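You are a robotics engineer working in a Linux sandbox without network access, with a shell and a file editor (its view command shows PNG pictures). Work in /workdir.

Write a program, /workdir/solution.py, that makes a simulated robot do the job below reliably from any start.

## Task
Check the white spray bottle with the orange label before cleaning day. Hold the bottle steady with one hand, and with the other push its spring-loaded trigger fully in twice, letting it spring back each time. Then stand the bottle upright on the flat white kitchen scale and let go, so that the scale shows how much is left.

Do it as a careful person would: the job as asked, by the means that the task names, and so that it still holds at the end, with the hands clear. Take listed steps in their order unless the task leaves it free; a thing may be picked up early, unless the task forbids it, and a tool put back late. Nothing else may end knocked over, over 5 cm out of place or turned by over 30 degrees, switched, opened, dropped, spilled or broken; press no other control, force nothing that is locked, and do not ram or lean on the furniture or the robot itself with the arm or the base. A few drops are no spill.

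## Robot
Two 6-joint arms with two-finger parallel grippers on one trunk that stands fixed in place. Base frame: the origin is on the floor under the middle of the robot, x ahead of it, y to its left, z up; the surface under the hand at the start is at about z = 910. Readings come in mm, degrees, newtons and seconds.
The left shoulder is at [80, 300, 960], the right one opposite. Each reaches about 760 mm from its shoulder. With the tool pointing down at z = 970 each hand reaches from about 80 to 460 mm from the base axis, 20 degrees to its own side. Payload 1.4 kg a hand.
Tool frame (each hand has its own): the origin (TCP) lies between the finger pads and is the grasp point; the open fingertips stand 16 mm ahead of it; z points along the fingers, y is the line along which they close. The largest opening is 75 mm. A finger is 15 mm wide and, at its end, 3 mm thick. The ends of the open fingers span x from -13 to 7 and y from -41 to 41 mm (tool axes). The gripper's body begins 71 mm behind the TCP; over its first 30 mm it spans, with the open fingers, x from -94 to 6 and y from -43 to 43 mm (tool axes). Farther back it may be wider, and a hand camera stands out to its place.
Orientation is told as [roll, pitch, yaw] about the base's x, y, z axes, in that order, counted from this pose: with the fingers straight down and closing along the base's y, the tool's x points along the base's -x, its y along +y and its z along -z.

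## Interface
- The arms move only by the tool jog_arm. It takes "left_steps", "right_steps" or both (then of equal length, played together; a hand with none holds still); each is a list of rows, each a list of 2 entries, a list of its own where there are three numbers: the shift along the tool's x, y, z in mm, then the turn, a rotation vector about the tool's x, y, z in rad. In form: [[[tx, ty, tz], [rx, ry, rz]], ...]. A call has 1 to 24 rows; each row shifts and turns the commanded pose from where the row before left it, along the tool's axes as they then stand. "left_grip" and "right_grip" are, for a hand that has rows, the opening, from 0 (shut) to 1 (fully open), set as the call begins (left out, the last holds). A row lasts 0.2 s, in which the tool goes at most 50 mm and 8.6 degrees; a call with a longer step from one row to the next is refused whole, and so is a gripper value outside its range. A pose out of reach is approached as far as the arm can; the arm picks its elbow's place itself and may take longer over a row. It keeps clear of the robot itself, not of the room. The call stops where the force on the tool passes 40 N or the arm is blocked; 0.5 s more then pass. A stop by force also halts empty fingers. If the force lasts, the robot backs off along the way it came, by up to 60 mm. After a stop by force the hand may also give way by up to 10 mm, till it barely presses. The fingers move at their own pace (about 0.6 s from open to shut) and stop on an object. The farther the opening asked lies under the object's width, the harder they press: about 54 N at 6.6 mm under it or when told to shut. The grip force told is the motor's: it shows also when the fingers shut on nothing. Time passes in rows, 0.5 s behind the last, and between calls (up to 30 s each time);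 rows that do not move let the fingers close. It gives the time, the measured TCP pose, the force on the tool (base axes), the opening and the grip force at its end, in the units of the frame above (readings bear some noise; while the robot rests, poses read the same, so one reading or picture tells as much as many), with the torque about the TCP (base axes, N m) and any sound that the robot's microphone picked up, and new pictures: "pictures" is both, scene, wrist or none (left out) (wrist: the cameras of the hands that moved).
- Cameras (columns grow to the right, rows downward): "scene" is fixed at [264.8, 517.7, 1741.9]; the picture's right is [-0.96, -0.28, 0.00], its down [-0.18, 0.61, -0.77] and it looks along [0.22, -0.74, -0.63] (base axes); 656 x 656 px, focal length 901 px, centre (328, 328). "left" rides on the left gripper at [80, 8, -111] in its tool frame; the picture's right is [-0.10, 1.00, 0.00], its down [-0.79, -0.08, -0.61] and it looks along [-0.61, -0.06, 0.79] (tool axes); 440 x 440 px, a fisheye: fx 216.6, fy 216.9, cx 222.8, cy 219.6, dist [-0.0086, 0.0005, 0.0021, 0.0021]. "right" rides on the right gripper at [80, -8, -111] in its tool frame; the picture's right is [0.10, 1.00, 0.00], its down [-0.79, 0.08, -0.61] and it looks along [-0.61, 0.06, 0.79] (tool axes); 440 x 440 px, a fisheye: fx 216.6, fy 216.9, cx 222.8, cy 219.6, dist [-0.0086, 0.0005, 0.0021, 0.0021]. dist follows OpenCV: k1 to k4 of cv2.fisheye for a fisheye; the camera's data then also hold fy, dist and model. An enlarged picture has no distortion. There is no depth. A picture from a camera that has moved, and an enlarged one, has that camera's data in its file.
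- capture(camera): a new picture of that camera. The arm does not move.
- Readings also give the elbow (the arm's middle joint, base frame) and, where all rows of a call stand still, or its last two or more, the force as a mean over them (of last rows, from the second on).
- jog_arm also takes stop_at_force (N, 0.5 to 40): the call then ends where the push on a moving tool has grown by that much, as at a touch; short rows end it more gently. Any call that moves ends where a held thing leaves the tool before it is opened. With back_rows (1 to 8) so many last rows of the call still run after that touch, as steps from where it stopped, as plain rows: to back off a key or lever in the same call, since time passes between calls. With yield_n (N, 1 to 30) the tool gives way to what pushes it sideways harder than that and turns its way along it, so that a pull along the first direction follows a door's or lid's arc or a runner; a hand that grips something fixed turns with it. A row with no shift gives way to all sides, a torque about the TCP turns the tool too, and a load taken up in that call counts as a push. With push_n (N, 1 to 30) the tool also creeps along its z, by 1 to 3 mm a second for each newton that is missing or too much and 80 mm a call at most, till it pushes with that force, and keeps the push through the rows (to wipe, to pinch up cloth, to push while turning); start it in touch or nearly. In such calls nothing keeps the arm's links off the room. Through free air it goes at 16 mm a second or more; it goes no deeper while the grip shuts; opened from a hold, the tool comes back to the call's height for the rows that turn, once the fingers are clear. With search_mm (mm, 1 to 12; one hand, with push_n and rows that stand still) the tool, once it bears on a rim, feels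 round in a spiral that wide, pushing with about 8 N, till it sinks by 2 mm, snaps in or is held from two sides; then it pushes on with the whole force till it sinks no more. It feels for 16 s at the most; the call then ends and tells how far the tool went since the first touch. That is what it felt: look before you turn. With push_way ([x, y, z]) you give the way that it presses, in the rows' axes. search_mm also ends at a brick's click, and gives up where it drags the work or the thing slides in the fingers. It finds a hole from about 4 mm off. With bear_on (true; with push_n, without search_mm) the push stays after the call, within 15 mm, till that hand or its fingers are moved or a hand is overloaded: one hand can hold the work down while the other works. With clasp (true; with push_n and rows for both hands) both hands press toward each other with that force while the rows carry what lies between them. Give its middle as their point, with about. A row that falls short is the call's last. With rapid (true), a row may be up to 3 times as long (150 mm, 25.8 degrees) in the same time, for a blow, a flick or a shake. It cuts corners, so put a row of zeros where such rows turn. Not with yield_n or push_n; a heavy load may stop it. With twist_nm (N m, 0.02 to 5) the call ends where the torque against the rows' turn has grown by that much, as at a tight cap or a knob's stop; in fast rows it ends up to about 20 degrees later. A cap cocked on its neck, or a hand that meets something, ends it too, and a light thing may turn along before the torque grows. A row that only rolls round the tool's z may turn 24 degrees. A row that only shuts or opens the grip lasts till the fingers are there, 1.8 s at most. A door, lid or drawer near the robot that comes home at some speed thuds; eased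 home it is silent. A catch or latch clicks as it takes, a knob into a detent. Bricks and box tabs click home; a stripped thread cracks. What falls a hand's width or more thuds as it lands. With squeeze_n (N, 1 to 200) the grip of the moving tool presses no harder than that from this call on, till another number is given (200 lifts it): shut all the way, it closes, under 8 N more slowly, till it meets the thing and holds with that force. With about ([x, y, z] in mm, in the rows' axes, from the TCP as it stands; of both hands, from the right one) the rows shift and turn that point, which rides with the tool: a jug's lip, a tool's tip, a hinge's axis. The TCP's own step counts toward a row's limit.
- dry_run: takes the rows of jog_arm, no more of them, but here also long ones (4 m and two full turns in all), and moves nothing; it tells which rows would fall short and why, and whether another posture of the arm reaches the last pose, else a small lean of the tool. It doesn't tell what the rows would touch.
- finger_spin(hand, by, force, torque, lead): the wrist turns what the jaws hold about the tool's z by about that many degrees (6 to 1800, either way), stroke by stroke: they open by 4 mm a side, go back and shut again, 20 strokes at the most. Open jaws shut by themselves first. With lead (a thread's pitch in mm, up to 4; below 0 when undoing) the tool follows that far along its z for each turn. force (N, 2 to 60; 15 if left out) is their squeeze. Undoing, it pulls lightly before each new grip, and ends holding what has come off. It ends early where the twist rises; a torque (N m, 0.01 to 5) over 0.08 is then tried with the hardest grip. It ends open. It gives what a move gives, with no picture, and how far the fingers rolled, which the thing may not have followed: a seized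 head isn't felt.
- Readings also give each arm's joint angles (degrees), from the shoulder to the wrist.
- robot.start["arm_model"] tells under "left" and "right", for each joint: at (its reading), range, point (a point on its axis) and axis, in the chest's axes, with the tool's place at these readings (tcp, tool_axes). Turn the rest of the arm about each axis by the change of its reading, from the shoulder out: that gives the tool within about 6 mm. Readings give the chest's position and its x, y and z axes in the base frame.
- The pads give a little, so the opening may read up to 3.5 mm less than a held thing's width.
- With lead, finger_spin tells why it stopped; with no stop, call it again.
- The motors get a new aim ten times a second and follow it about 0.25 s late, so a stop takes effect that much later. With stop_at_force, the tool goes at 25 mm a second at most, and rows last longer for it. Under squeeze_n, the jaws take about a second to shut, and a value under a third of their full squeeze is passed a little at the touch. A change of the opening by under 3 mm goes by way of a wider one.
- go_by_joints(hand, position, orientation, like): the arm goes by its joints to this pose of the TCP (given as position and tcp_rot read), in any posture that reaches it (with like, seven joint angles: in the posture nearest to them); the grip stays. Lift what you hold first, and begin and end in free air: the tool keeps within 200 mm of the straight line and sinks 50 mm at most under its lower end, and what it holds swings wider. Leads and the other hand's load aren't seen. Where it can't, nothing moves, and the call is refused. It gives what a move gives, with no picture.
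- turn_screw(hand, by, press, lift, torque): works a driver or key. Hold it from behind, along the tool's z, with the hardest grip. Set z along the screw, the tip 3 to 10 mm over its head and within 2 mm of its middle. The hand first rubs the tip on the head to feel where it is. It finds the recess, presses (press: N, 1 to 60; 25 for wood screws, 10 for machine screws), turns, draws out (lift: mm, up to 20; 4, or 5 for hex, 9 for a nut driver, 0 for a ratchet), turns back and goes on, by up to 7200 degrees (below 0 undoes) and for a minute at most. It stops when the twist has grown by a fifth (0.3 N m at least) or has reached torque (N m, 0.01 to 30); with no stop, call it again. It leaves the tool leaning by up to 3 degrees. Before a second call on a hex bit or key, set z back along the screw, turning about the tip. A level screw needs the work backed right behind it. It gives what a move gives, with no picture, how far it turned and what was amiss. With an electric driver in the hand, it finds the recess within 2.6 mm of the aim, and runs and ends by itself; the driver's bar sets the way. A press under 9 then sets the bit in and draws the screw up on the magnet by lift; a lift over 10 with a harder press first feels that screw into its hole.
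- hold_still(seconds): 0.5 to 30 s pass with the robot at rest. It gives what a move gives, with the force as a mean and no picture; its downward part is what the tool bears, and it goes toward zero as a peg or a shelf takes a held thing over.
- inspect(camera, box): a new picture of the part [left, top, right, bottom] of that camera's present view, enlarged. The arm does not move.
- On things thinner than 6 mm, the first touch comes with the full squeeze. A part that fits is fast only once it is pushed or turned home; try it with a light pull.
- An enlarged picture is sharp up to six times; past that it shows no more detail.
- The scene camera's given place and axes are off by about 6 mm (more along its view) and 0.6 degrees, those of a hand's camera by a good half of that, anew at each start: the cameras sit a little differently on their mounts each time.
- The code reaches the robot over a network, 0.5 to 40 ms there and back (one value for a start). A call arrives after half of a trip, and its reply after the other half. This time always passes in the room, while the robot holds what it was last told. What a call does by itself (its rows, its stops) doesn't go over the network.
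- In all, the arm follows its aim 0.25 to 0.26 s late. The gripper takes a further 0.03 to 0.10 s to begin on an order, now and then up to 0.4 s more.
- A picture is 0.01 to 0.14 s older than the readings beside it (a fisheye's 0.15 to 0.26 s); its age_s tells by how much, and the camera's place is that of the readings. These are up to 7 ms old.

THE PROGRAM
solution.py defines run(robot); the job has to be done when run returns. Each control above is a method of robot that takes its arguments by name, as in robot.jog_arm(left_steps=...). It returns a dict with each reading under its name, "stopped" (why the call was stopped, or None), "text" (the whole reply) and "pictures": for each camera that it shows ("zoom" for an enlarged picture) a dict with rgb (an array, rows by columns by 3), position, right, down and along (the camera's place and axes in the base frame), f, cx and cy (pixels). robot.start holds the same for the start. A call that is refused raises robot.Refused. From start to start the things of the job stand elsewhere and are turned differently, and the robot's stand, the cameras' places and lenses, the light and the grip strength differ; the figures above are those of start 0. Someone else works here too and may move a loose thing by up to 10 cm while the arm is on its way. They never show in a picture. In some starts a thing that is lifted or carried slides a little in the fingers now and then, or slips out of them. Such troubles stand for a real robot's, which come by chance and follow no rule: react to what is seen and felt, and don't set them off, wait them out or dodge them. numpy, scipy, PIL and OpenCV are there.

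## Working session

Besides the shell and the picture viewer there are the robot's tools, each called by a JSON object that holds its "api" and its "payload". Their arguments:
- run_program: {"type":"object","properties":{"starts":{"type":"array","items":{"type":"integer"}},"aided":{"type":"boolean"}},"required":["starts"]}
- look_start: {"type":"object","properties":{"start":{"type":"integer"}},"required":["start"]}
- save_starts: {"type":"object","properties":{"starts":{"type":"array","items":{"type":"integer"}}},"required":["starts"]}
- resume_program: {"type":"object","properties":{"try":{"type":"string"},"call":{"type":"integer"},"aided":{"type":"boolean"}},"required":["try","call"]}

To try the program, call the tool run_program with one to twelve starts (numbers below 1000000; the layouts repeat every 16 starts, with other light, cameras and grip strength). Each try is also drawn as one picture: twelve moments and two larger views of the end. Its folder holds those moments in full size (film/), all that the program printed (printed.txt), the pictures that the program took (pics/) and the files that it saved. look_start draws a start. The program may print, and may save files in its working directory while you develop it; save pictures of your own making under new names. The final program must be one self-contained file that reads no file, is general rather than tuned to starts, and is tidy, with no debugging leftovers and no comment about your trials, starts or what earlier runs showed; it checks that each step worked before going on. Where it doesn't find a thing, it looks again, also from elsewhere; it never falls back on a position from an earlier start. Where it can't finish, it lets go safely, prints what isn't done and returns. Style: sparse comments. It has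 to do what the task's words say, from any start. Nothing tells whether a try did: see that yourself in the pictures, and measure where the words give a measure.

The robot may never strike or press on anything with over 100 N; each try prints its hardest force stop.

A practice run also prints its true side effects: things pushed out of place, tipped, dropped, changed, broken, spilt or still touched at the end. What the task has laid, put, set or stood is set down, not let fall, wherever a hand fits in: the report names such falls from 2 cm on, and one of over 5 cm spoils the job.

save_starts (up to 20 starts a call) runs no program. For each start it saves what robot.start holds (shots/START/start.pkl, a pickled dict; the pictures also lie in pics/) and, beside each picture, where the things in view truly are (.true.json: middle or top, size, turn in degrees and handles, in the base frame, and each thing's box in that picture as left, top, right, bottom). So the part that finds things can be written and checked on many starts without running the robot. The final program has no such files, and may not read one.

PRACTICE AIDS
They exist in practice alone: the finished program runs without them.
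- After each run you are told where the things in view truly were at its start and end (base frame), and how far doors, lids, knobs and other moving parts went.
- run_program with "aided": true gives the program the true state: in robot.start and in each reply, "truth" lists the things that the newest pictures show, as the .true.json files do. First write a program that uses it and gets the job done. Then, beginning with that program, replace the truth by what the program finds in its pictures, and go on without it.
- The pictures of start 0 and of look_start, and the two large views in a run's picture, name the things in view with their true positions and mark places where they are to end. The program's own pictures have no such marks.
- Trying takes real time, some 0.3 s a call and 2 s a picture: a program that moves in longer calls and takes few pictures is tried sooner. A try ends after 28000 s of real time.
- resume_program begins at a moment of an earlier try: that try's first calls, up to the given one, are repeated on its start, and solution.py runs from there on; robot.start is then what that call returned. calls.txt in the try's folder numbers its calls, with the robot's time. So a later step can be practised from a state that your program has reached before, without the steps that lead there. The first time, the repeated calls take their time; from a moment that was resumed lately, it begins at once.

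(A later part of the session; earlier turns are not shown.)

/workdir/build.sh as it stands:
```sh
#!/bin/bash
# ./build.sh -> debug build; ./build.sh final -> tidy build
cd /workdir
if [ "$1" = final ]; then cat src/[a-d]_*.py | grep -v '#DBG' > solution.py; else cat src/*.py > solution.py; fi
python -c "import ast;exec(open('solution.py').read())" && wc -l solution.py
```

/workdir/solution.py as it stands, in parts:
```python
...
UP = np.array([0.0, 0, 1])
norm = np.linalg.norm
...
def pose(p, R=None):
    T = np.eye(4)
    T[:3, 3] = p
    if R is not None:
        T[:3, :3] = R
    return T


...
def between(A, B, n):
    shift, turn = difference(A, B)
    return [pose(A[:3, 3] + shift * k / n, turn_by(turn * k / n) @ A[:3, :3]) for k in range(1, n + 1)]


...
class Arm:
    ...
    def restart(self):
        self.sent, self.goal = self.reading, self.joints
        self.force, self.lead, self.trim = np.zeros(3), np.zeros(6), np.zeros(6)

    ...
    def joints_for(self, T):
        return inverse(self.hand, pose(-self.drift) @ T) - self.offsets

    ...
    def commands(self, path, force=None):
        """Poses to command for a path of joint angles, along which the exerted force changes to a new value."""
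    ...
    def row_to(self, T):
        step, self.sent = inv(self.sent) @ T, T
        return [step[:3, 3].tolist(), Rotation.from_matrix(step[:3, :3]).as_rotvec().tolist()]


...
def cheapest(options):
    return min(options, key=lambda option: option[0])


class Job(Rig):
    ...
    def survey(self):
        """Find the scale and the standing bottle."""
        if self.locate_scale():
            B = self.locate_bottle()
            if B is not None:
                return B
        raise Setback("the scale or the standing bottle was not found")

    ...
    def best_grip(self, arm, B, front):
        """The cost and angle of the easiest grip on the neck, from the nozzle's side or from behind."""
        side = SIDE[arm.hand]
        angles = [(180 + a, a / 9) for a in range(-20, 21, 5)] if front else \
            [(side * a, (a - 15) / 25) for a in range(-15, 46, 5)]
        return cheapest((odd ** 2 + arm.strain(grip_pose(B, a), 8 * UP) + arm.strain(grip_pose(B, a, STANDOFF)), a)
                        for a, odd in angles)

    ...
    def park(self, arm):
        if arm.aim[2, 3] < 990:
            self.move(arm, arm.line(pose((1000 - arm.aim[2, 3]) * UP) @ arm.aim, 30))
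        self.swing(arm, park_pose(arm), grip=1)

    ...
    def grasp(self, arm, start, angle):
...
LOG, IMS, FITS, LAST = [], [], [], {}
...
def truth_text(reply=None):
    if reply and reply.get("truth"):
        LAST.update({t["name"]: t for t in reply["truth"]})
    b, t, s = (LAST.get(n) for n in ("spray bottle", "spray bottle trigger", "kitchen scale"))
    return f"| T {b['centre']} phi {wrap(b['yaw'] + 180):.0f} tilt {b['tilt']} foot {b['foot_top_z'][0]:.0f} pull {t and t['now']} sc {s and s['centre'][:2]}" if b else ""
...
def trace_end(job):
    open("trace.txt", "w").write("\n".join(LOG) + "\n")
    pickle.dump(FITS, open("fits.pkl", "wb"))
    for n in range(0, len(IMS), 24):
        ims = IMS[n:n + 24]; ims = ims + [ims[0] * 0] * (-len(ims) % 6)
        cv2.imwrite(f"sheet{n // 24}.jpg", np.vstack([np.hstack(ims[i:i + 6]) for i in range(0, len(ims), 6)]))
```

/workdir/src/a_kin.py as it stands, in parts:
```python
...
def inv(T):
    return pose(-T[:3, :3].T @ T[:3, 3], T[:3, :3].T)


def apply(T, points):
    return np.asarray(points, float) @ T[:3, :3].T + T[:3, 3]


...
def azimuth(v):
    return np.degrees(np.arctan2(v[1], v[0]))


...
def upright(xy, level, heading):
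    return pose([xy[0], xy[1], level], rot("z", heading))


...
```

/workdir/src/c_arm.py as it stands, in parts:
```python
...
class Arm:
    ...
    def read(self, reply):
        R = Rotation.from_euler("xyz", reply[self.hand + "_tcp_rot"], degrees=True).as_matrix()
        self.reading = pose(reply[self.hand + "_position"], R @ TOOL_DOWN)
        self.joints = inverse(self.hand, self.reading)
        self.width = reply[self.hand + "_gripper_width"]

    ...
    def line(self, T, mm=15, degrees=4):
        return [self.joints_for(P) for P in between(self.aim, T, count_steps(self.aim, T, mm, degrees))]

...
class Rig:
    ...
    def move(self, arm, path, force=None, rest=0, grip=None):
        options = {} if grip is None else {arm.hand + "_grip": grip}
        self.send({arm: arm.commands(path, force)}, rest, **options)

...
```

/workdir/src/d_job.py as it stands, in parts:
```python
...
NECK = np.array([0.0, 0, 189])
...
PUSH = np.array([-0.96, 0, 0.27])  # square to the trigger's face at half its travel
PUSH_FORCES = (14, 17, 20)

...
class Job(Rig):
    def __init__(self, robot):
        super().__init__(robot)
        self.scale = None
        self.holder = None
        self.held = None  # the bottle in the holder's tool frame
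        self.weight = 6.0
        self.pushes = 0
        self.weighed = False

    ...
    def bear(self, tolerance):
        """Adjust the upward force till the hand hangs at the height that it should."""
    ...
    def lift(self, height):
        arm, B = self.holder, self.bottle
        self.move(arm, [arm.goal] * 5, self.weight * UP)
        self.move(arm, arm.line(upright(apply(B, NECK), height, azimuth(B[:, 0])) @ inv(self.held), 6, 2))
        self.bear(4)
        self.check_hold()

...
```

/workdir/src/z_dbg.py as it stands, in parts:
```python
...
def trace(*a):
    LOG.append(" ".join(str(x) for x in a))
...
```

{"api": "run_program", "payload": {"starts": [6], "aided": true}}

```text
start 6: the program ran to its end; ended at 83 s after 74 calls; force stops 0; side effects: none; picture: runs/012_start6/film.png
truly, at the start (base frame, mm): spray bottle middle [548.0, 89.0, 1045.0], turned -55.0 degrees; spray bottle trigger middle [526.0, 119.0, 1135.0], turned to -0.0 degrees (shut 0.0, open 20.0); kitchen scale pan top [528.0, -98.0, 928.0], turned -90.0 degrees; kitchen scale tare button middle [424.0, -153.0, 929.0], slid to -0.0 (shut 0.0, open 2.0); kitchen scale middle [510.0, -98.0, 919.0], turned -90.0 degrees; laundry detergent middle [810.0, -330.0, 1051.0], turned -98.0 degrees; washing machine program dial middle [384.0, -137.0, 776.0], turned to 0.0 degrees (shut 0.0, open 315.0); lid middle [810.0, -330.0, 1176.0], turned -98.0 degrees; washing machine soap drawer middle [475.0, 44.0, 770.0], slid to 0.0 (shut 0.0, open 200.0)
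truly, at the end (base frame, mm): spray bottle middle [527.0, -96.0, 1063.0], turned -92.0 degrees; spray bottle trigger middle [528.0, -59.0, 1153.0], turned to -0.0 degrees (shut 0.0, open 20.0); kitchen scale pan top [528.0, -98.0, 928.0], turned -90.0 degrees; kitchen scale tare button middle [424.0, -153.0, 929.0], slid to -0.0 (shut 0.0, open 2.0); kitchen scale middle [510.0, -98.0, 919.0], turned -90.0 degrees; washing machine program dial middle [384.0, -137.0, 776.0], turned to 0.0 degrees (shut 0.0, open 315.0); washing machine soap drawer middle [475.0, 44.0, 770.0], slid to 0.0 (shut 0.0, open 200.0); measuring jug middle [750.0, 72.0, 982.0], turned -120.0 degrees; laundry detergent middle [810.0, -330.0, 1051.0], turned -98.0 degrees
truly, parts that move: spray bottle trigger turns from 0 (shut) to 20 (open) degrees: -0 at the start, -0 to 20 on the way, -0 at the end; kitchen scale tare button slides from 0 (shut) to 2 (open) mm: -0 at the start, -0 to -0 on the way, -0 at the end; washing machine program dial turns from 0 (shut) to 315 (open) degrees: 0 at the start, 0 to 0 on the way, 0 at the end; washing machine soap drawer slides from 0 (shut) to 200 (open) mm: 0 at the start, 0 to 0 on the way, 0 at the end; washer inlet tap turns from 0 (shut) to 90 (open) degrees: 90 at the start, 90 to 90 on the way, 90 at the end; washer mains rocker turns from -7 (shut) to 7 (open) degrees: 7 at the start, 7 to 7 on the way, 7 at the end
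```

```bash
cd /workdir && sed -n '/press/,$p' runs/012_start6/trace.txt | sed 's/ sc \[.*//; s/  */ /g; s/\.0,/,/g; s/\. / /g'
```

```text
34.6 press<work_trigger l [ 498 121 1112.] az -56 e[-1.3 -1.8 0.7][ 0.1 -0.4 -0.1] ff[ 7.6 -11 3.9] F[-11 11 -4.] w0.1 r [ 548 94 1099.] az 82 e[-5.4 4.8 1.2][0.3 0.6 1.1] ff[-8.2 11.9 -3.9] F[ 5 -13 4.] w30.0 | T [547, 90, 1045.0] phi 125 tilt 0 foot 910 pull 20.0
 !! None ['heard: click']
 #11 left hand_look<work_trigger score 0.00 share 0.72 head[ 523.8 81.4 1138.3] phi 122.8 tilt 2.7 pull 22.1 neck[22.6 -0.8 42.2] tip[ 31.5 -0 209.1] ('Tpull', 20.0)
37.6 press<work_trigger l [ 491 135 1115.] az -55 e[-0.5 1.1 1.6][-0.1 -0.4 0.2] ff[0 0 0.] F[ 4 -0 1.] w0.1 r [ 555 90 1100.] az 80 e[1.7 0.7 1.6][ 0.4 0.3 -0.5] ff[-0 -0 -0.] F[-2 -2 1.] w30.0 | T [548, 90, 1045.0] phi 125 tilt 0 foot 910 pull -0.0
39.2 work_trigger l [ 484 144 1115.] az -55 e[-0.5 0.1 1.4][ 0.1 -0.4 0.1] ff[0 0 0.] F[ 3 -1 -0.] w0.1 | T [548, 90, 1045.0] phi 125 tilt 0 foot 910 pull -0.0
 #12 left hand_look<work_trigger score 0.00 share 0.85 head[ 526.1 85.2 1140.1] phi 124.3 tilt 0.3 pull 0.5 neck[27.2 0.6 68.9] tip[ 57.1 1.1 211.5] 
40.5 work_trigger l [ 487 141 1114.] az -56 e[-0.3 -0.3 -0.4][ 0.1 -0.4 -0 ] ff[0 0 0.] F[-4 1 -0.] w0.1 | T [548, 90, 1045.0] phi 125 tilt 0 foot 910 pull -0.0
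 #13 left hand_look<work_trigger score 0.00 share 0.84 head[ 525.4 82.8 1139.8] phi 124.2 tilt 0.6 pull 0.0 neck[26.6 -1.7 66.4] tip[ 54.6 -1.3 211.3] 
41.9 work_trigger l [ 491 134 1114.] az -56 e[-1 1.4 0.8][-0.1 -0 0 ] ff[0 0 0.] F[-4 2 0.] w0.1 | T [548, 90, 1045.0] phi 125 tilt 0 foot 910 pull -0.0
44.4 press<work_trigger l [ 498 121 1114.] az -56 e[-1.3 0.2 1.7][ 0.1 -0.6 0 ] ff[ 7.5 -11.1 3.9] F[-12 12 -4.] w0.1 r [ 549 94 1100.] az 81 e[-4.4 4.9 1.4][0.4 0.6 0.8] ff[-8.1 12 -3.9] F[ 7 -11 4.] w30.0 | T [548, 90, 1045.0] phi 125 tilt 0 foot 910 pull 20.0
 !! None ['heard: click']
 #14 left hand_look<work_trigger score 0.00 share 0.81 head[ 525.1 81 1139.8] phi 122.4 tilt 0.4 pull 19.7 neck[23.3 -0.6 45.6] tip[ 33.8 0.8 210.8] ('Tpull', 20.0)
47.5 press<work_trigger l [ 491 134 1117.] az -56 e[-1 2.1 2.9][ 0.1 -0.4 0.1] ff[0 0 0.] F[3 0 0.] w0.1 r [ 556 89 1100.] az 80 e[2.6 0.1 1.5][ 0.4 0.3 -0.7] ff[-0 -0 -0.] F[-2 -1 1.] w30.0 | T [549, 90, 1045.0] phi 125 tilt 0 foot 910 pull -0.0
49.0 work_trigger l [ 485 142 1115.] az -56 e[-0.4 -0.2 1.5][-0.2 -0.4 0.1] ff[0 0 0.] F[ 3 -0 1.] w0.1 | T [549, 90, 1045.0] phi 125 tilt 0 foot 910 pull -0.0
 #15 left hand_look<work_trigger score 0.00 share 0.81 head[ 525.9 86.4 1139 ] phi 123.2 tilt 0.5 pull 1.1 neck[28.4 2.8 65.2] tip[ 54 3.8 212.5] ('Tpull', -0.0)
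50.5 withdraw<work_trigger l [ 451 192 1116.] az -56 e[-0.6 -0 1.8][ 0.1 -0.4 -0.1] ff[0 0 0.] F[4 0 0.] w0.1 | T [549, 90, 1045.0] phi 125 tilt 0 foot 910 pull -0.0
53.7 swing<park l [ 384 300 1012.] az 0 e[-1 -0.1 1.7][ 0.2 -0.1 0.1] ff[0 0 0.] F[2 1 1.] w75.0 | T [549, 90, 1045.0] phi 125 tilt 0 foot 910 pull -0.0
 #16 right hand_look<check_hold score 0.00 share 0.92 head[ 556.1 90.3 1140.3] phi 125.8 tilt 0.4 pull 0.0 neck[0.6 0.1 1.3] tip[ 9.5 -9.9 196.1] 
scale [516 -94.] 0 0.71
55.6 lift<carry r [ 556 89 1103.] az 80 e[ 2.7 -0 4.3][ 0.7 -0 -0.7] ff[0 0 6.] F[ 2 -0 -4.] w30.0 | T [549, 90, 1045.0] phi 125 tilt 0 foot 910 pull -0.0
57.7 lift<carry r [ 560 90 1111.] az 79 e[ 3.6 1.2 -24.3][-1.5 3.8 -0.2] ff[0 0 6.] F[ -8 -4 -12.] w30.0 | T [548, 90, 1053.0] phi 125 tilt 5 foot 915 pull -0.0
58.6 bear<lift r [ 558 90 1126.] az 79 e[ 2.1 0.4 -9.4][-0.5 1.6 -0.3] ff[0 0 8.] F[ 7 3 -10.] w30.0 | T [549, 90, 1066.0] phi 125 tilt 3 foot 930 pull -0.0
59.5 bear<lift r [ 558 89 1132.] az 80 e[ 1.8 0.1 -3 ][-0 0.8 -0.4] ff[0 0 8.8] F[ -0 -1 -10.] w30.0 | T [549, 90, 1073.0] phi 125 tilt 2 foot 937 pull -0.0
 #17 right hand_look<check_hold score 0.00 share 0.88 head[ 558.2 90.2 1172.7] phi 125.4 tilt 0.8 pull -0.0 neck[0.8 0.4 0.7] tip[ 9.6 -10.5 196.4] 
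61.8 carry<weigh r [ 549 27 1141.] az 68 e[ 0.2 -0.7 5.1][ 0.4 -1.3 0.1] ff[0 0 8.8] F[ 5 2 -8.] w30.0 | T [542, 31, 1085.0] phi 113 tilt 1 foot 949 pull -0.0
62.7 bear<carry r [ 549 27 1140.] az 68 e[-0 -0.7 4.7][ 0.3 -1.2 0.1] ff[0 0 8.4] F[ 8 4 -6.] w30.0 | T [541, 31, 1084.0] phi 113 tilt 1 foot 949 pull -0.0
 #18 right hand_look<check_hold score 0.00 share 0.89 head[ 548.2 28.3 1181.1] phi 113.6 tilt 1.1 pull 0.0 neck[0.4 0.3 0.9] tip[ 9.7 -10.3 196 ] 
64.9 carry<weigh r [ 542 -34 1138.] az 56 e[ 0.7 -0.7 3.2][ 0.2 -0.7 0 ] ff[0 0 8.4] F[ 7 1 -7.] w30.0 | T [535, -31, 1083.0] phi 101 tilt 0 foot 948 pull -0.0
 #19 right hand_look<check_hold score 0.00 share 0.94 head[ 541.7 -33.3 1178.8] phi 101.6 tilt 0.8 pull -0.0 neck[0.8 0.2 0.9] tip[ 9.6 -10.2 196.4] 
67.1 carry<weigh r [ 533 -95 1142.] az 44 e[ 0 -0.5 6.2][ 0.1 -1.3 -0 ] ff[0 0 8.4] F[ 5 1 -8.] w29.5 | T [529, -94, 1088.0] phi 89 tilt 1 foot 953 pull -0.0
68.1 bear<carry r [ 534 -96 1139.] az 44 e[ 0.2 -0.7 3.1][-0.2 -0.8 -0.1] ff[0 0 7.9] F[ 4 1 -6.] w29.9 | T [528, -94, 1085.0] phi 89 tilt 0 foot 950 pull -0.0
 #20 right hand_look<check_hold score 0.00 share 0.91 head[ 533.4 -94.8 1179.2] phi 88.9 tilt 0.8 pull 0.0 neck[0.7 0.2 0.7] tip[ 9.8 -10.3 196.3] 
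scale [516 -94.] 0 0.78
 #21 scene scene_look<weigh score 0.99 share 0.92 head[ 530.6 -88.9 1183.6] phi 88.7 tilt 0.4 pull 0.0 | T [528, -94, 1085.0] phi 89 tilt 0 foot 950 pull -0.0
70.3 set_down<weigh r [ 535 -97 1117.] az 43 e[ 1.3 -1.1 -0.9][-0.3 0.2 -0.2] ff[0 0 7.9] F[-1 2 -5.] w29.9 | T [528, -96, 1063.0] phi 88 tilt 1 foot 928 pull -0.0
72.7 set_down<weigh r [ 534 -96 1113.] az 43 e[ 0.6 -0 -4.3][-0.5 0.6 -0 ] ff[0 0 0.] F[-0 0 3.] w29.7 | T [528, -96, 1063.0] phi 88 tilt 1 foot 928 pull -0.0
 #22 right hand_look<check_hold score 0.00 share 0.93 head[ 535.4 -94.4 1153.8] phi 88.9 tilt 0.9 pull 0.0 neck[0.7 0.1 1 ] tip[ 9.7 -10 196.2] 
74.9 set_grip<release r [ 534 -95 1113.] az 44 e[ 0.4 0.5 -4.3][-0.5 0.6 0.1] ff[0 0 0.] F[ 0 1 -0.] w37.8 | T [527, -96, 1063.0] phi 88 tilt 0 foot 928 pull -0.0
76.7 set_grip<release r [ 534 -95 1113.] az 44 e[ 0.4 0.5 -4.3][-0.5 0.6 0.1] ff[0 0 0.] F[1 0 0.] w74.8 | T [527, -96, 1063.0] phi 88 tilt 0 foot 928 pull -0.0
78.8 withdraw<release r [ 453 -170 1119.] az 43 e[-1 0.9 1.3][-0 -0.5 -0 ] ff[0 0 0.] F[5 2 2.] w74.8 | T [527, -96, 1063.0] phi 88 tilt 0 foot 928 pull -0.0
81.8 swing<park r [ 384 -300 1010.] az -0 e[-1.4 -0.2 -0.2][-0.3 -0.1 0.1] ff[0 0 0.] F[ 1 1 -0.] w74.8 | T [527, -96, 1063.0] phi 88 tilt 0 foot 928 pull -0.0
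scale [516 -94.] 0 0.73
 #23 scene scene_look<locate_bottle score 0.98 share 0.96 head[ 529.7 -90.7 1161.1] phi 88.3 tilt 0.2 pull 0.0 | T [527, -96, 1063.0] phi 88 tilt 0 foot 928 pull -0.0
on pan [-1.3 -1.8 0 ]
```

```bash
cd /workdir && python - <<'E'
s=open('src/d_job.py').read()
s=s.replace("self.weight = 6.0","self.weight = 7.0")
s=s.replace('''        self.move(arm, arm.line(upright(apply(B, NECK), height, azimuth(B[:, 0])) @ inv(self.held), 6, 2))
        self.bear(4)
''','''        for z in (B[2, 3] + 12, height):
            self.move(arm, arm.line(upright(apply(B, NECK), z, azimuth(B[:, 0])) @ inv(self.held), 6, 2))
            self.bear(4)
''').replace("(14, 17, 20)","(15, 18, 21)")
open('src/d_job.py','w').write(s)
E
./build.sh
cat > dev/tr.sh <<'E'
#!/bin/bash
# tr.sh RUNDIR  -> compact trace
sed 's/  */ /g; s/\.0,/,/g; s/\. / /g; s/\.0\]/]/g; s/\.\]/]/g; s/score 0.00 //; s/\[ /[/g; s/ff\[-*0 -*0 -*0\] //g; s/ pull -*0.0//; s/hand_look<//; s/np.float64//g' /workdir/runs/$1/trace.txt
E
chmod +x dev/tr.sh
```

```text
1018 solution.py
```

{"api": "run_program", "payload": {"starts": [0,1,2,4,8,9,13,15], "aided": true}}

```text
start 0: the program ran to its end; ended at 26 s after 23 calls; force stops 0; side effects: spray is still touched; picture: runs/013_start0/film.png
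truly, at the start (base frame, mm): spray bottle middle [589.0, -2.0, 1045.0], turned 98.0 degrees; spray bottle trigger middle [595.0, -39.0, 1135.0], turned to -0.0 degrees (shut 0.0, open 20.0); kitchen scale pan top [528.0, -248.0, 928.0], turned -90.0 degrees; kitchen scale middle [510.0, -248.0, 919.0], turned -90.0 degrees; kitchen scale tare button middle [424.0, -303.0, 929.0], slid to -0.0 (shut 0.0, open 2.0); laundry detergent middle [810.0, -330.0, 1051.0], turned -98.0 degrees; measuring jug middle [750.0, -78.0, 982.0], turned -120.0 degrees; lid middle [810.0, -330.0, 1176.0], turned -98.0 degrees; washing machine soap drawer middle [475.0, 44.0, 770.0], slid to 0.0 (shut 0.0, open 200.0)
truly, at the end (base frame, mm): spray bottle middle [589.0, -5.0, 1046.0], turned 98.0 degrees; spray bottle trigger middle [597.0, -42.0, 1136.0], turned to -0.0 degrees (shut 0.0, open 20.0); kitchen scale pan top [528.0, -248.0, 928.0], turned -90.0 degrees; kitchen scale tare button middle [424.0, -303.0, 929.0], slid to -0.0 (shut 0.0, open 2.0); kitchen scale middle [510.0, -248.0, 919.0], turned -90.0 degrees; measuring jug middle [750.0, -78.0, 982.0], turned -120.0 degrees; washing machine power button middle [392.0, -292.0, 760.0], slid to -0.0 (shut 0.0, open 2.0); washing machine start button middle [392.0, -397.0, 760.0], slid to -0.0 (shut 0.0, open 2.0); washing machine program dial middle [384.0, -137.0, 776.0], turned to 0.0 degrees (shut 0.0, open 315.0); washer inlet tap middle [873.0, -50.0, 1227.0], turned to 90.0 degrees (shut 0.0, open 90.0); bare soap bar middle [850.0, 102.0, 924.0], turned -180.0 degrees; washing machine soap drawer middle [475.0, 44.0, 770.0], slid to 0.0 (shut 0.0, open 200.0); washer mains rocker middle [927.0, 120.0, 1193.0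], turned to 7.0 degrees (shut -7.0, open 7.0); laundry detergent middle [810.0, -330.0, 1051.0], turned -98.0 degrees; lid middle [810.0, -330.0, 1176.0], turned -98.0 degrees
truly, parts that move: spray bottle trigger turns from 0 (shut) to 20 (open) degrees: -0 at the start, -0 to -0 on the way, -0 at the end; kitchen scale tare button slides from 0 (shut) to 2 (open) mm: -0 at the start, -0 to -0 on the way, -0 at the end; washing machine soap drawer slides from 0 (shut) to 200 (open) mm: 0 at the start, 0 to 0 on the way, 0 at the end; washer inlet tap turns from 0 (shut) to 90 (open) degrees: 90 at the start, 90 to 90 on the way, 90 at the end; washer mains rocker turns from -7 (shut) to 7 (open) degrees: 7 at the start, 7 to 7 on the way, 7 at the end; washing machine power button slides from 0 (shut) to 2 (open) mm: -0 at the start, -0 to -0 on the way, -0 at the end; washing machine start button slides from 0 (shut) to 2 (open) mm: -0 at the start, -0 to -0 on the way, -0 at the end; washing machine program dial turns from 0 (shut) to 315 (open) degrees: 0 at the start, 0 to 0 on the way, 0 at the end
a move was stopped (stopped in row 1 (left hand): the arm was blocked; the commanded pose is now the measured one)

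start 1: the program ran to its end; ended at 112 s after 95 calls; force stops 0; side effects: none; picture: runs/013_start1/film.png
truly, at the start (base frame, mm): spray bottle middle [551.0, 11.0, 1045.0], turned 74.0 degrees; spray bottle trigger middle [542.0, -25.0, 1135.0], turned to -0.0 degrees (shut 0.0, open 20.0); kitchen scale pan top [578.0, -256.0, 928.0], turned -90.0 degrees; kitchen scale tare button middle [474.0, -311.0, 929.0], slid to -0.0 (shut 0.0, open 2.0); washing machine power button middle [442.0, -342.0, 760.0], slid to -0.0 (shut 0.0, open 2.0); washing machine program dial middle [434.0, -187.0, 776.0], turned to 0.0 degrees (shut 0.0, open 315.0); washing machine start button middle [442.0, -447.0, 760.0], slid to -0.0 (shut 0.0, open 2.0); kitchen scale middle [560.0, -256.0, 919.0], turned -90.0 degrees; washing machine soap drawer middle [525.0, -6.0, 770.0], slid to 0.0 (shut 0.0, open 200.0)
truly, at the end (base frame, mm): spray bottle middle [577.0, -249.0, 1063.0], turned 32.0 degrees; spray bottle trigger middle [546.0, -268.0, 1153.0], turned to -0.0 degrees (shut 0.0, open 20.0); kitchen scale pan top [578.0, -256.0, 928.0], turned -90.0 degrees; kitchen scale tare button middle [474.0, -311.0, 929.0], slid to -0.0 (shut 0.0, open 2.0); kitchen scale middle [560.0, -256.0, 919.0], turned -90.0 degrees; washing machine power button middle [442.0, -342.0, 760.0], slid to -0.0 (shut 0.0, open 2.0); washing machine program dial middle [434.0, -187.0, 776.0], turned to 0.0 degrees (shut 0.0, open 315.0); washing machine start button middle [442.0, -447.0, 760.0], slid to -0.0 (shut 0.0, open 2.0); washing machine soap drawer middle [525.0, -6.0, 770.0], slid to 0.0 (shut 0.0, open 200.0)
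truly, parts that move: spray bottle trigger turns from 0 (shut) to 20 (open) degrees: -0 at the start, -0 to 20 on the way, -0 at the end; kitchen scale tare button slides from 0 (shut) to 2 (open) mm: -0 at the start, -0 to -0 on the way, -0 at the end; washing machine power button slides from 0 (shut) to 2 (open) mm: -0 at the start, -0 to -0 on the way, -0 at the end; washing machine program dial turns from 0 (shut) to 315 (open) degrees: 0 at the start, 0 to 0 on the way, 0 at the end; washing machine start button slides from 0 (shut) to 2 (open) mm: -0 at the start, -0 to -0 on the way, -0 at the end; washing machine soap drawer slides from 0 (shut) to 200 (open) mm: 0 at the start, 0 to 0 on the way, 0 at the end; washer mains rocker turns from -7 (shut) to 7 (open) degrees: 7 at the start, 7 to 7 on the way, 7 at the end; washer inlet tap turns from 0 (shut) to 90 (open) degrees: 90 at the start, 90 to 90 on the way, 90 at the end

start 2: the program ran to its end; ended at 101 s after 85 calls; force stops 0; side effects: spray is still touched; picture: runs/013_start2/film.png
truly, at the start (base frame, mm): spray bottle middle [590.0, 69.0, 1045.0], turned 90.0 degrees; spray bottle trigger middle [590.0, 33.0, 1135.0], turned to -0.0 degrees (shut 0.0, open 20.0); kitchen scale pan top [555.0, -150.0, 928.0], turned -90.0 degrees; kitchen scale tare button middle [451.0, -205.0, 929.0], slid to -0.0 (shut 0.0, open 2.0); kitchen scale middle [537.0, -150.0, 919.0], turned -90.0 degrees; laundry detergent middle [810.0, -330.0, 1051.0], turned -98.0 degrees; washing machine program dial middle [384.0, -137.0, 776.0], turned to 0.0 degrees (shut 0.0, open 315.0); lid middle [810.0, -330.0, 1176.0], turned -98.0 degrees; washing machine soap drawer middle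 [475.0, 44.0, 770.0], slid to 0.0 (shut 0.0, open 200.0); measuring jug middle [777.0, 20.0, 982.0], turned -120.0 degrees
truly, at the end (base frame, mm): spray bottle middle [551.0, -147.0, 1063.0], turned 46.0 degrees; spray bottle trigger middle [526.0, -174.0, 1153.0], turned to -0.0 degrees (shut 0.0, open 20.0); kitchen scale pan top [555.0, -150.0, 928.0], turned -90.0 degrees; kitchen scale middle [537.0, -150.0, 919.0], turned -90.0 degrees; kitchen scale tare button middle [451.0, -205.0, 929.0], slid to -0.0 (shut 0.0, open 2.0); measuring jug middle [777.0, 20.0, 982.0], turned -120.0 degrees; lid middle [810.0, -330.0, 1176.0], turned -98.0 degrees; laundry detergent middle [810.0, -330.0, 1051.0], turned -98.0 degrees; washer inlet tap middle [873.0, -50.0, 1227.0], turned to 90.0 degrees (shut 0.0, open 90.0); washing machine soap drawer middle [475.0, 44.0, 770.0], slid to 0.0 (shut 0.0, open 200.0); washing machine program dial middle [384.0, -137.0, 776.0], turned to 0.0 degrees (shut 0.0, open 315.0)
truly, parts that move: spray bottle trigger turns from 0 (shut) to 20 (open) degrees: -0 at the start, -0 to 20 on the way, -0 at the end; kitchen scale tare button slides from 0 (shut) to 2 (open) mm: -0 at the start, -0 to -0 on the way, -0 at the end; washing machine program dial turns from 0 (shut) to 315 (open) degrees: 0 at the start, 0 to 0 on the way, 0 at the end; washing machine soap drawer slides from 0 (shut) to 200 (open) mm: 0 at the start, 0 to 0 on the way, 0 at the end; washer mains rocker turns from -7 (shut) to 7 (open) degrees: 7 at the start, 7 to 7 on the way, 7 at the end; washer inlet tap turns from 0 (shut) to 90 (open) degrees: 90 at the start, 90 to 90 on the way, 90 at the end
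a move was stopped (stopped in row 5 (right hand): the arm was blocked; the commanded pose is now the measured one)

start 4: the program ran to its end; ended at 25 s after 22 calls; force stops 0; side effects: spray is still touched; picture: runs/013_start4/film.png
truly, at the start (base frame, mm): spray bottle middle [583.0, 139.0, 1045.0], turned -1.0 degrees; spray bottle trigger middle [546.0, 140.0, 1135.0], turned to -0.0 degrees (shut 0.0, open 20.0); kitchen scale pan top [578.0, -155.0, 928.0], turned -90.0 degrees; washing machine power button middle [442.0, -342.0, 760.0], slid to -0.0 (shut 0.0, open 2.0); kitchen scale tare button middle [474.0, -210.0, 929.0], slid to -0.0 (shut 0.0, open 2.0); washing machine program dial middle [434.0, -187.0, 776.0], turned to 0.0 degrees (shut 0.0, open 315.0); washing machine start button middle [442.0, -447.0, 760.0], slid to -0.0 (shut 0.0, open 2.0); kitchen scale middle [560.0, -155.0, 919.0], turned -90.0 degrees; washing machine soap drawer middle [525.0, -6.0, 770.0], slid to 0.0 (shut 0.0, open 200.0)
truly, at the end (base frame, mm): spray bottle middle [581.0, 139.0, 1046.0], turned -1.0 degrees; spray bottle trigger middle [547.0, 138.0, 1138.0], turned to -0.0 degrees (shut 0.0, open 20.0); kitchen scale pan top [578.0, -155.0, 928.0], turned -90.0 degrees; kitchen scale tare button middle [474.0, -210.0, 929.0], slid to -0.0 (shut 0.0, open 2.0); kitchen scale middle [560.0, -155.0, 919.0], turned -90.0 degrees; washing machine power button middle [442.0, -342.0, 760.0], slid to -0.0 (shut 0.0, open 2.0); measuring jug middle [800.0, 15.0, 982.0], turned -120.0 degrees; washing machine program dial middle [434.0, -187.0, 776.0], turned to 0.0 degrees (shut 0.0, open 315.0); washing machine start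 button middle [442.0, -447.0, 760.0], slid to -0.0 (shut 0.0, open 2.0); bare soap bar middle [900.0, 195.0, 924.0], turned -180.0 degrees; washing machine soap drawer middle [525.0, -6.0, 770.0], slid to 0.0 (shut 0.0, open 200.0); washer inlet tap middle [923.0, -100.0, 1227.0], turned to 90.0 degrees (shut 0.0, open 90.0)
truly, parts that move: spray bottle trigger turns from 0 (shut) to 20 (open) degrees: -0 at the start, -0 to -0 on the way, -0 at the end; washing machine power button slides from 0 (shut) to 2 (open) mm: -0 at the start, -0 to -0 on the way, -0 at the end; kitchen scale tare button slides from 0 (shut) to 2 (open) mm: -0 at the start, -0 to -0 on the way, -0 at the end; washing machine program dial turns from 0 (shut) to 315 (open) degrees: 0 at the start, 0 to 0 on the way, 0 at the end; washing machine start button slides from 0 (shut) to 2 (open) mm: -0 at the start, -0 to -0 on the way, -0 at the end; washing machine soap drawer slides from 0 (shut) to 200 (open) mm: 0 at the start, 0 to 0 on the way, 0 at the end; washer mains rocker turns from -7 (shut) to 7 (open) degrees: 7 at the start, 7 to 7 on the way, 7 at the end; washer inlet tap turns from 0 (shut) to 90 (open) degrees: 90 at the start, 90 to 90 on the way, 90 at the end
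a move was stopped (stopped in row 2 (left hand): the arm was blocked; the commanded pose is now the measured one)

start 8: the program ran to its end; ended at 110 s after 90 calls; force stops 0; side effects: spray is still touched; picture: runs/013_start8/film.png
truly, at the start (base frame, mm): spray bottle middle [555.0, 180.0, 1045.0], turned 137.0 degrees; spray bottle trigger middle [582.0, 155.0, 1135.0], turned to -0.0 degrees (shut 0.0, open 20.0); kitchen scale pan top [578.0, -138.0, 928.0], turned -90.0 degrees; washing machine power button middle [442.0, -342.0, 760.0], slid to -0.0 (shut 0.0, open 2.0); washing machine program dial middle [434.0, -187.0, 776.0], turned to 0.0 degrees (shut 0.0, open 315.0); kitchen scale tare button middle [474.0, -193.0, 929.0], slid to -0.0 (shut 0.0, open 2.0); washing machine start button middle [442.0, -447.0, 760.0], slid to -0.0 (shut 0.0, open 2.0); kitchen scale middle [560.0, -138.0, 919.0], turned -90.0 degrees; washing machine soap drawer middle [525.0, -6.0, 770.0], slid to 0.0 (shut 0.0, open 200.0)
truly, at the end (base frame, mm): spray bottle middle [568.0, 42.0, 1046.0], turned 88.0 degrees; spray bottle trigger middle [569.0, 6.0, 1136.0], turned to -0.0 degrees (shut 0.0, open 20.0); kitchen scale pan top [578.0, -138.0, 928.0], turned -90.0 degrees; kitchen scale middle [560.0, -138.0, 919.0], turned -90.0 degrees; measuring jug middle [800.0, 32.0, 982.0], turned -120.0 degrees; kitchen scale tare button middle [474.0, -193.0, 929.0], slid to -0.0 (shut 0.0, open 2.0); washing machine soap drawer middle [525.0, -6.0, 770.0], slid to 0.0 (shut 0.0, open 200.0); washer inlet tap middle [923.0, -100.0, 1227.0], turned to 90.0 degrees (shut 0.0, open 90.0); bare soap bar middle [900.0, 212.0,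 926.0], turned 180.0 degrees; washer mains rocker middle [977.0, 70.0, 1193.0], turned to 7.0 degrees (shut -7.0, open 7.0); washing machine program dial middle [434.0, -187.0, 776.0], turned to 0.0 degrees (shut 0.0, open 315.0)
truly, parts that move: spray bottle trigger turns from 0 (shut) to 20 (open) degrees: -0 at the start, -0 to 20 on the way, -0 at the end; washing machine power button slides from 0 (shut) to 2 (open) mm: -0 at the start, -0 to -0 on the way, -0 at the end; washing machine program dial turns from 0 (shut) to 315 (open) degrees: 0 at the start, 0 to 0 on the way, 0 at the end; kitchen scale tare button slides from 0 (shut) to 2 (open) mm: -0 at the start, -0 to -0 on the way, -0 at the end; washing machine start button slides from 0 (shut) to 2 (open) mm: -0 at the start, -0 to -0 on the way, -0 at the end; washing machine soap drawer slides from 0 (shut) to 200 (open) mm: 0 at the start, 0 to 0 on the way, 0 at the end; tap spout turns from 0 (shut) to 60 (open) degrees: 0 at the start, 0 to 0 on the way, 0 at the end; washer mains rocker turns from -7 (shut) to 7 (open) degrees: 7 at the start, 7 to 7 on the way, 7 at the end
a move was stopped (stopped in row 3 (right hand): the arm was blocked; the commanded pose is now the measured one)

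start 9: the program ran to its end; ended at 101 s after 85 calls; force stops 0; side effects: none; picture: runs/013_start9/film.png
truly, at the start (base frame, mm): spray bottle middle [510.0, -50.0, 1045.0], turned -153.0 degrees; spray bottle trigger middle [543.0, -33.0, 1135.0], turned to -0.0 degrees (shut 0.0, open 20.0); kitchen scale pan top [528.0, -291.0, 928.0], turned -90.0 degrees; kitchen scale tare button middle [424.0, -346.0, 929.0], slid to -0.0 (shut 0.0, open 2.0); kitchen scale middle [510.0, -291.0, 919.0], turned -90.0 degrees; washing machine program dial middle [384.0, -237.0, 776.0], turned to 0.0 degrees (shut 0.0, open 315.0)
truly, at the end (base frame, mm): spray bottle middle [521.0, -286.0, 1063.0], turned -130.0 degrees; spray bottle trigger middle [544.0, -258.0, 1153.0], turned to -0.0 degrees (shut 0.0, open 20.0); kitchen scale pan top [528.0, -291.0, 928.0], turned -90.0 degrees; kitchen scale tare button middle [424.0, -346.0, 929.0], slid to -0.0 (shut 0.0, open 2.0); kitchen scale middle [510.0, -291.0, 919.0], turned -90.0 degrees; washing machine program dial middle [384.0, -237.0, 776.0], turned to 0.0 degrees (shut 0.0, open 315.0); washing machine power button middle [392.0, -392.0, 760.0], slid to -0.0 (shut 0.0, open 2.0); washing machine soap drawer middle [475.0, -56.0, 770.0], slid to 0.0 (shut 0.0, open 200.0); measuring jug middle [750.0, -121.0, 982.0], turned -120.0 degrees
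truly, parts that move: spray bottle trigger turns from 0 (shut) to 20 (open) degrees: -0 at the start, -0 to 20 on the way, -0 at the end; kitchen scale tare button slides from 0 (shut) to 2 (open) mm: -0 at the start, -0 to -0 on the way, -0 at the end; washing machine program dial turns from 0 (shut) to 315 (open) degrees: 0 at the start, 0 to 0 on the way, 0 at the end; washing machine soap drawer slides from 0 (shut) to 200 (open) mm: 0 at the start, 0 to 0 on the way, 0 at the end; washer inlet tap turns from 0 (shut) to 90 (open) degrees: 90 at the start, 90 to 90 on the way, 90 at the end; washer mains rocker turns from -7 (shut) to 7 (open) degrees: 7 at the start, 7 to 7 on the way, 7 at the end; washing machine power button slides from 0 (shut) to 2 (open) mm: -0 at the start, -0 to -0 on the way, -0 at the end

start 13: the program ran to its end; ended at 24 s after 21 calls; force stops 0; side effects: spray is still touched; picture: runs/013_start13/film.png
truly, at the start (base frame, mm): spray bottle middle [583.0, 35.0, 1045.0], turned 35.0 degrees; spray bottle trigger middle [553.0, 13.0, 1135.0], turned to -0.0 degrees (shut 0.0, open 20.0); kitchen scale pan top [578.0, -256.0, 928.0], turned -90.0 degrees; kitchen scale tare button middle [474.0, -311.0, 929.0], slid to -0.0 (shut 0.0, open 2.0); washing machine power button middle [442.0, -292.0, 760.0], slid to -0.0 (shut 0.0, open 2.0); washing machine start button middle [442.0, -397.0, 760.0], slid to -0.0 (shut 0.0, open 2.0); washing machine program dial middle [434.0, -137.0, 776.0], turned to 0.0 degrees (shut 0.0, open 315.0); kitchen scale middle [560.0, -256.0, 919.0], turned -90.0 degrees; washing machine soap drawer middle [525.0, 44.0, 770.0], slid to 0.0 (shut 0.0, open 200.0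)
truly, at the end (base frame, mm): spray bottle middle [583.0, 35.0, 1045.0], turned 35.0 degrees; spray bottle trigger middle [553.0, 14.0, 1135.0], turned to -0.0 degrees (shut 0.0, open 20.0); kitchen scale pan top [578.0, -256.0, 928.0], turned -90.0 degrees; measuring jug middle [800.0, -87.0, 982.0], turned -120.0 degrees; washing machine soap drawer middle [525.0, 44.0, 770.0], slid to 0.0 (shut 0.0, open 200.0); kitchen scale middle [560.0, -256.0, 919.0], turned -90.0 degrees; bare soap bar middle [900.0, 94.0, 924.0], turned -180.0 degrees; washer inlet tap middle [923.0, -50.0, 1227.0], turned to 90.0 degrees (shut 0.0, open 90.0); washing machine program dial middle [434.0, -137.0, 776.0], turned to 0.0 degrees (shut 0.0, open 315.0); washer mains rocker middle [977.0, 120.0, 1193.0], turned to 7.0 degrees (shut -7.0, open 7.0)
truly, parts that move: spray bottle trigger turns from 0 (shut) to 20 (open) degrees: -0 at the start, -0 to -0 on the way, -0 at the end; kitchen scale tare button slides from 0 (shut) to 2 (open) mm: -0 at the start, -0 to -0 on the way, -0 at the end; washing machine power button slides from 0 (shut) to 2 (open) mm: -0 at the start, -0 to -0 on the way, -0 at the end; washing machine start button slides from 0 (shut) to 2 (open) mm: -0 at the start, -0 to -0 on the way, -0 at the end; washing machine program dial turns from 0 (shut) to 315 (open) degrees: 0 at the start, 0 to 0 on the way, 0 at the end; washing machine soap drawer slides from 0 (shut) to 200 (open) mm: 0 at the start, 0 to 0 on the way, 0 at the end; washer inlet tap turns from 0 (shut) to 90 (open) degrees: 90 at the start, 90 to 90 on the way, 90 at the end; washer mains rocker turns from -7 (shut) to 7 (open) degrees: 7 at the start, 7 to 7 on the way, 7 at the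 end
a move was stopped (stopped in row 5 (right hand): the arm was blocked; the commanded pose is now the measured one)

start 15: the program ran to its end; ended at 25 s after 23 calls; force stops 0; side effects: spray is still touched; picture: runs/013_start15/film.png
truly, at the start (base frame, mm): spray bottle middle [690.0, 41.0, 1045.0], turned -94.0 degrees; spray bottle trigger middle [693.0, 78.0, 1135.0], turned to -0.0 degrees (shut 0.0, open 20.0); kitchen scale pan top [617.0, -150.0, 928.0], turned -90.0 degrees; washing machine power button middle [442.0, -292.0, 760.0], slid to -0.0 (shut 0.0, open 2.0); washing machine start button middle [442.0, -397.0, 760.0], slid to -0.0 (shut 0.0, open 2.0); kitchen scale tare button middle [513.0, -205.0, 929.0], slid to -0.0 (shut 0.0, open 2.0); washing machine program dial middle [434.0, -137.0, 776.0], turned to 0.0 degrees (shut 0.0, open 315.0); kitchen scale middle [599.0, -150.0, 919.0], turned -90.0 degrees; washing machine soap drawer middle [525.0, 44.0, 770.0], slid to 0.0 (shut 0.0, open 200.0)
truly, at the end (base frame, mm): spray bottle middle [688.0, 41.0, 1046.0], turned -94.0 degrees; spray bottle trigger middle [694.0, 78.0, 1135.0], turned to -0.0 degrees (shut 0.0, open 20.0); kitchen scale pan top [617.0, -150.0, 928.0], turned -90.0 degrees; measuring jug middle [840.0, 20.0, 982.0], turned -120.0 degrees; kitchen scale middle [599.0, -150.0, 919.0], turned -90.0 degrees; washer inlet tap middle [923.0, -50.0, 1227.0], turned to 90.0 degrees (shut 0.0, open 90.0); washer mains rocker middle [977.0, 120.0, 1193.0], turned to 7.0 degrees (shut -7.0, open 7.0); kitchen scale tare button middle [513.0, -205.0, 929.0], slid to -0.0 (shut 0.0, open 2.0); washing machine soap drawer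 middle [525.0, 44.0, 770.0], slid to 0.0 (shut 0.0, open 200.0); laundry detergent middle [860.0, -330.0, 1051.0], turned -98.0 degrees; lid middle [860.0, -330.0, 1176.0], turned -98.0 degrees; washing machine program dial middle [434.0, -137.0, 776.0], turned to 0.0 degrees (shut 0.0, open 315.0)
truly, parts that move: spray bottle trigger turns from 0 (shut) to 20 (open) degrees: -0 at the start, -0 to -0 on the way, -0 at the end; washing machine power button slides from 0 (shut) to 2 (open) mm: -0 at the start, -0 to -0 on the way, -0 at the end; washing machine start button slides from 0 (shut) to 2 (open) mm: -0 at the start, -0 to -0 on the way, -0 at the end; kitchen scale tare button slides from 0 (shut) to 2 (open) mm: -0 at the start, -0 to -0 on the way, -0 at the end; washing machine program dial turns from 0 (shut) to 315 (open) degrees: 0 at the start, 0 to 0 on the way, 0 at the end; washing machine soap drawer slides from 0 (shut) to 200 (open) mm: 0 at the start, 0 to 0 on the way, 0 at the end; washer inlet tap turns from 0 (shut) to 90 (open) degrees: 90 at the start, 90 to 90 on the way, 90 at the end; washer mains rocker turns from -7 (shut) to 7 (open) degrees: 7 at the start, 7 to 7 on the way, 7 at the end
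a move was stopped (stopped in row 2 (right hand): the arm was blocked; the commanded pose is now the measured one)
```

```bash
cd /workdir && for s in 0 2 4 8 13 15; do echo == $s; dev/tr.sh 013_start$s | tail -6 | head -5 | sed 's/ sc .*//'; done
```

```text
== 0
21.8 lift<carry l [581 -8 1102] az -62 e[1.5 0.4 -7.4][0.2 0.7 0.3] ff[0 0 7] F[2 -0 -9] w29.7 | T [590, -3, 1045] phi -82 tilt 1 foot 910
22.7 bear<lift l [581 -9 1102] az -62 e[1.3 -0.8 -7.6][0.2 1 0.2] ff[0 0 7.6] F[-3 1 -10] w29.7 | T [590, -4, 1045] phi -82 tilt 1 foot 909
23.6 bear<lift l [582 -9 1103] az -62 e[1.6 -0.9 -6.5][-0 1 0.2] ff[0 0 8.1] F[-7 2 -10] w29.7 | T [589, -5, 1047] phi -82 tilt 1 foot 911
24.5 bear<lift l [582 -10 1107] az -62 e[1.8 -1.4 -2.4][-0.2 0.5 0.2] ff[0 0 8.6] F[-4 2 -10] w29.7 | T [590, -5, 1050] phi -82 tilt 1 foot 915
25.7 lift<carry l [582 -10 1099] az -62 e[1.7 -1.6 -13.4][0.7 2.6 -0.2] ff[0 0 8.6] F[-0 0 -1] w29.7 | T [589, -5, 1046] phi -82 tilt 2 foot 909
== 2
97.6 carry<weigh r [551 -155 1135] az 36 e[0.7 0.6 -0.2][-0.2 -0.4 -0.2] ff[0 0 7.8] F[4 2 -10] w29.9 | T [552, -146, 1078] phi -134 tilt 0 foot 943
 #27 right check_hold share 0.61 head[550.4 -156.3 1175.9] phi -133.5 tilt 0.4 neck[-0.2 -0.5 -1 ] tip[-15.8 2.5 195.9] 
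scale [532 -156] 0 0.68
 #28 scene scene_look<weigh score 0.95 share 0.83 head[550.2 -154.4 1168.4] phi -134.8 tilt 0.3 | T [552, -147, 1078] phi -134 tilt 0 foot 943 pull -0.0
100.9 set_down<weigh r [551 -155 1116] az 36 e[-0 0.4 -1.1][-0.3 0.4 0 ] ff[0 0 7.8] F[0 -1 -1] w29.9 | T [551, -147, 1063] phi -134 tilt 0 foot 928
== 4
scale [542 -154] 0 0.9
work 895352820.4895928 1.0684026464299774
22.8 lift<carry l [570 139 1102] az 4 e[-0.2 -0.7 2.8][-0.1 -0.5 -0 ] ff[0 0 7] F[-2 1 -6] w31.8 | T [583, 138, 1045] phi 178 tilt 0 foot 910
23.7 lift<carry l [569 138 1104] az 4 e[-0.9 -0.9 -6.3][0.3 0.5 -0.2] ff[0 0 7] F[-1 1 -13] w31.8 | T [581, 139, 1046] phi 179 tilt 2 foot 909
25.1 bear<lift l [570 138 1099] az 4 e[-0.5 -0.9 -10.9][0.7 1.5 -0.2] ff[0 0 7.5] F[-1 1 -1] w31.8 | T [581, 139, 1046] phi 179 tilt 2 foot 909
== 8
drift [-0.7 -1.2 0 ] offsets [-0 0.4 0.1 1.3 2.2 -0.9]
 #26 right check_hold share 0.66 head[559.6 52.8 1139.1] phi -91.4 tilt 0.2 neck[1.8 -0.1 0.9] tip[-13.7 2.2 197.3] 
scale [552 -132] 0 0.73
108.6 lift<carry r [560 51 1103] az 79 e[1.3 -2.7 3.4][0.3 -0.6 -0.1] ff[0 0 8] F[-6 -2 -7] w29.7 | T [567, 44, 1045] phi -92 tilt 1 foot 910
110.2 lift<carry r [561 50 1101] az 79 e[1.8 -2.2 -11 ][-0.3 1.1 0.1] ff[0 0 8] F[-0 -1 0] w29.7 | T [568, 42, 1046] phi -92 tilt 2 foot 909
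== 13
 #5 scene scene_look<grasp score 0.95 share 0.84 head[592.7 30.8 1136.4] phi -145.1 tilt 0.1 | T [583, 35, 1045] phi -145 tilt 0 foot 910 pull -0.0
drift [11.6 -1.8 0 ] offsets [-0 0 0 2.3 -0.3 2.4]
scale [446 -28] 20 0.43
work 832433209.1755934 1.2733708140179318
24.2 lift<carry r [591 36 1100] az 35 e[0.5 -0.6 1.3][0 -0.2 -0.3] ff[0 0 7] F[-2 -0 -0] w30.9 | T [583, 35, 1045] phi -145 tilt 0 foot 910
== 15
drift [7.6 10.7 0 ] offsets [0 0.2 0.4 2.9 -0.8 4 ]
scale [456 -290] 34 0.42
work 4.7773216266085585 1.6033095536649813
23.8 lift<carry r [685 47 1103] az 52 e[0.3 -2.7 4.2][0.2 0 -0.3] ff[0 0 7] F[-11 -4 -8] w30.8 | T [690, 42, 1045] phi 86 tilt 0 foot 910
25.3 lift<carry r [686 47 1100] az 51 e[1.1 -1 -10.1][-0.6 1.4 -0.2] ff[0 0 7] F[2 1 0] w30.8 | T [688, 41, 1046] phi 86 tilt 2 foot 909
```

```bash
cd /workdir && cat > dev/e6.py <<'E'

def run(robot):
    job = Job(robot)
    for arm in job.arms: job.park(arm)
    B = job.survey(); arm = job.right
    job.grasp(arm, B, cheapest(job.best_grip(arm, B, f) for f in (False, True))[1])
    q = arm.goal
    def go(name, fs, dz=0):
        p0 = arm.reading[:3, 3].copy(); l0 = arm.sent[:3, 3] - p0
        path = [arm.joints_for(T) for T in between(arm.aim, pose(dz * UP) @ arm.aim, len(fs))]
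        cmds = sum((arm.commands([j], f * UP) for j, f in zip(path, fs)), [])
        t = job.robot.jog_arm(right_steps=[arm.row_to(c) for c in cmds]); arm.read(t)
        st = t["stopped"]
        trace(name, len(fs), "lag0 %.0f lag1 %.0f" % (norm(l0), norm(cmds[-1][:3, 3] - arm.reading[:3, 3])), "moved", arm.reading[:3, 3] - p0, "Fz", t["right_contact_force"][2], t["time_s"], st and st[8:18], truth_text(t)[28:56])
        if st:
            arm.restart(); job.move(arm, [q] * 2, np.zeros(3))
        return not st
    def zero():
        for k in range(3):
            if arm.force.any(): 
                f = arm.force[2]; n = int(abs(f) / 3) + 1
                try: job.move(arm, [q] * n, np.zeros(3))
                except Setback: trace("zero blocked")
    LOG.clear()
    for f in (-1.5, -3, -5, -8, 3, 5, 6.5):
        if go(f"ramp{f}", np.linspace(0, f, 4)[1:]):
            go(" still", [f] * 12) and go(" creep", np.linspace(f, f * 1.1, 13)[1:])
        zero()
    for n in (4, 6, 12):
        go("ramp-8", np.linspace(0, -8, n + 1)[1:]); zero()
    for k in range(3):
        if go("up", [3, 6, 9], 10) and go(" up", [9] * 1, 6) and go(" still", [9] * (1, 3, 12)[k]) and go(" creep", [9] * (1, 3, 12)[k], 2):
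            go(" down", [8.5] * 3, -18)
        zero()
    trace_end(job)
E
cat src/*.py dev/e6.py > solution.py
```

```text
(no output)
```

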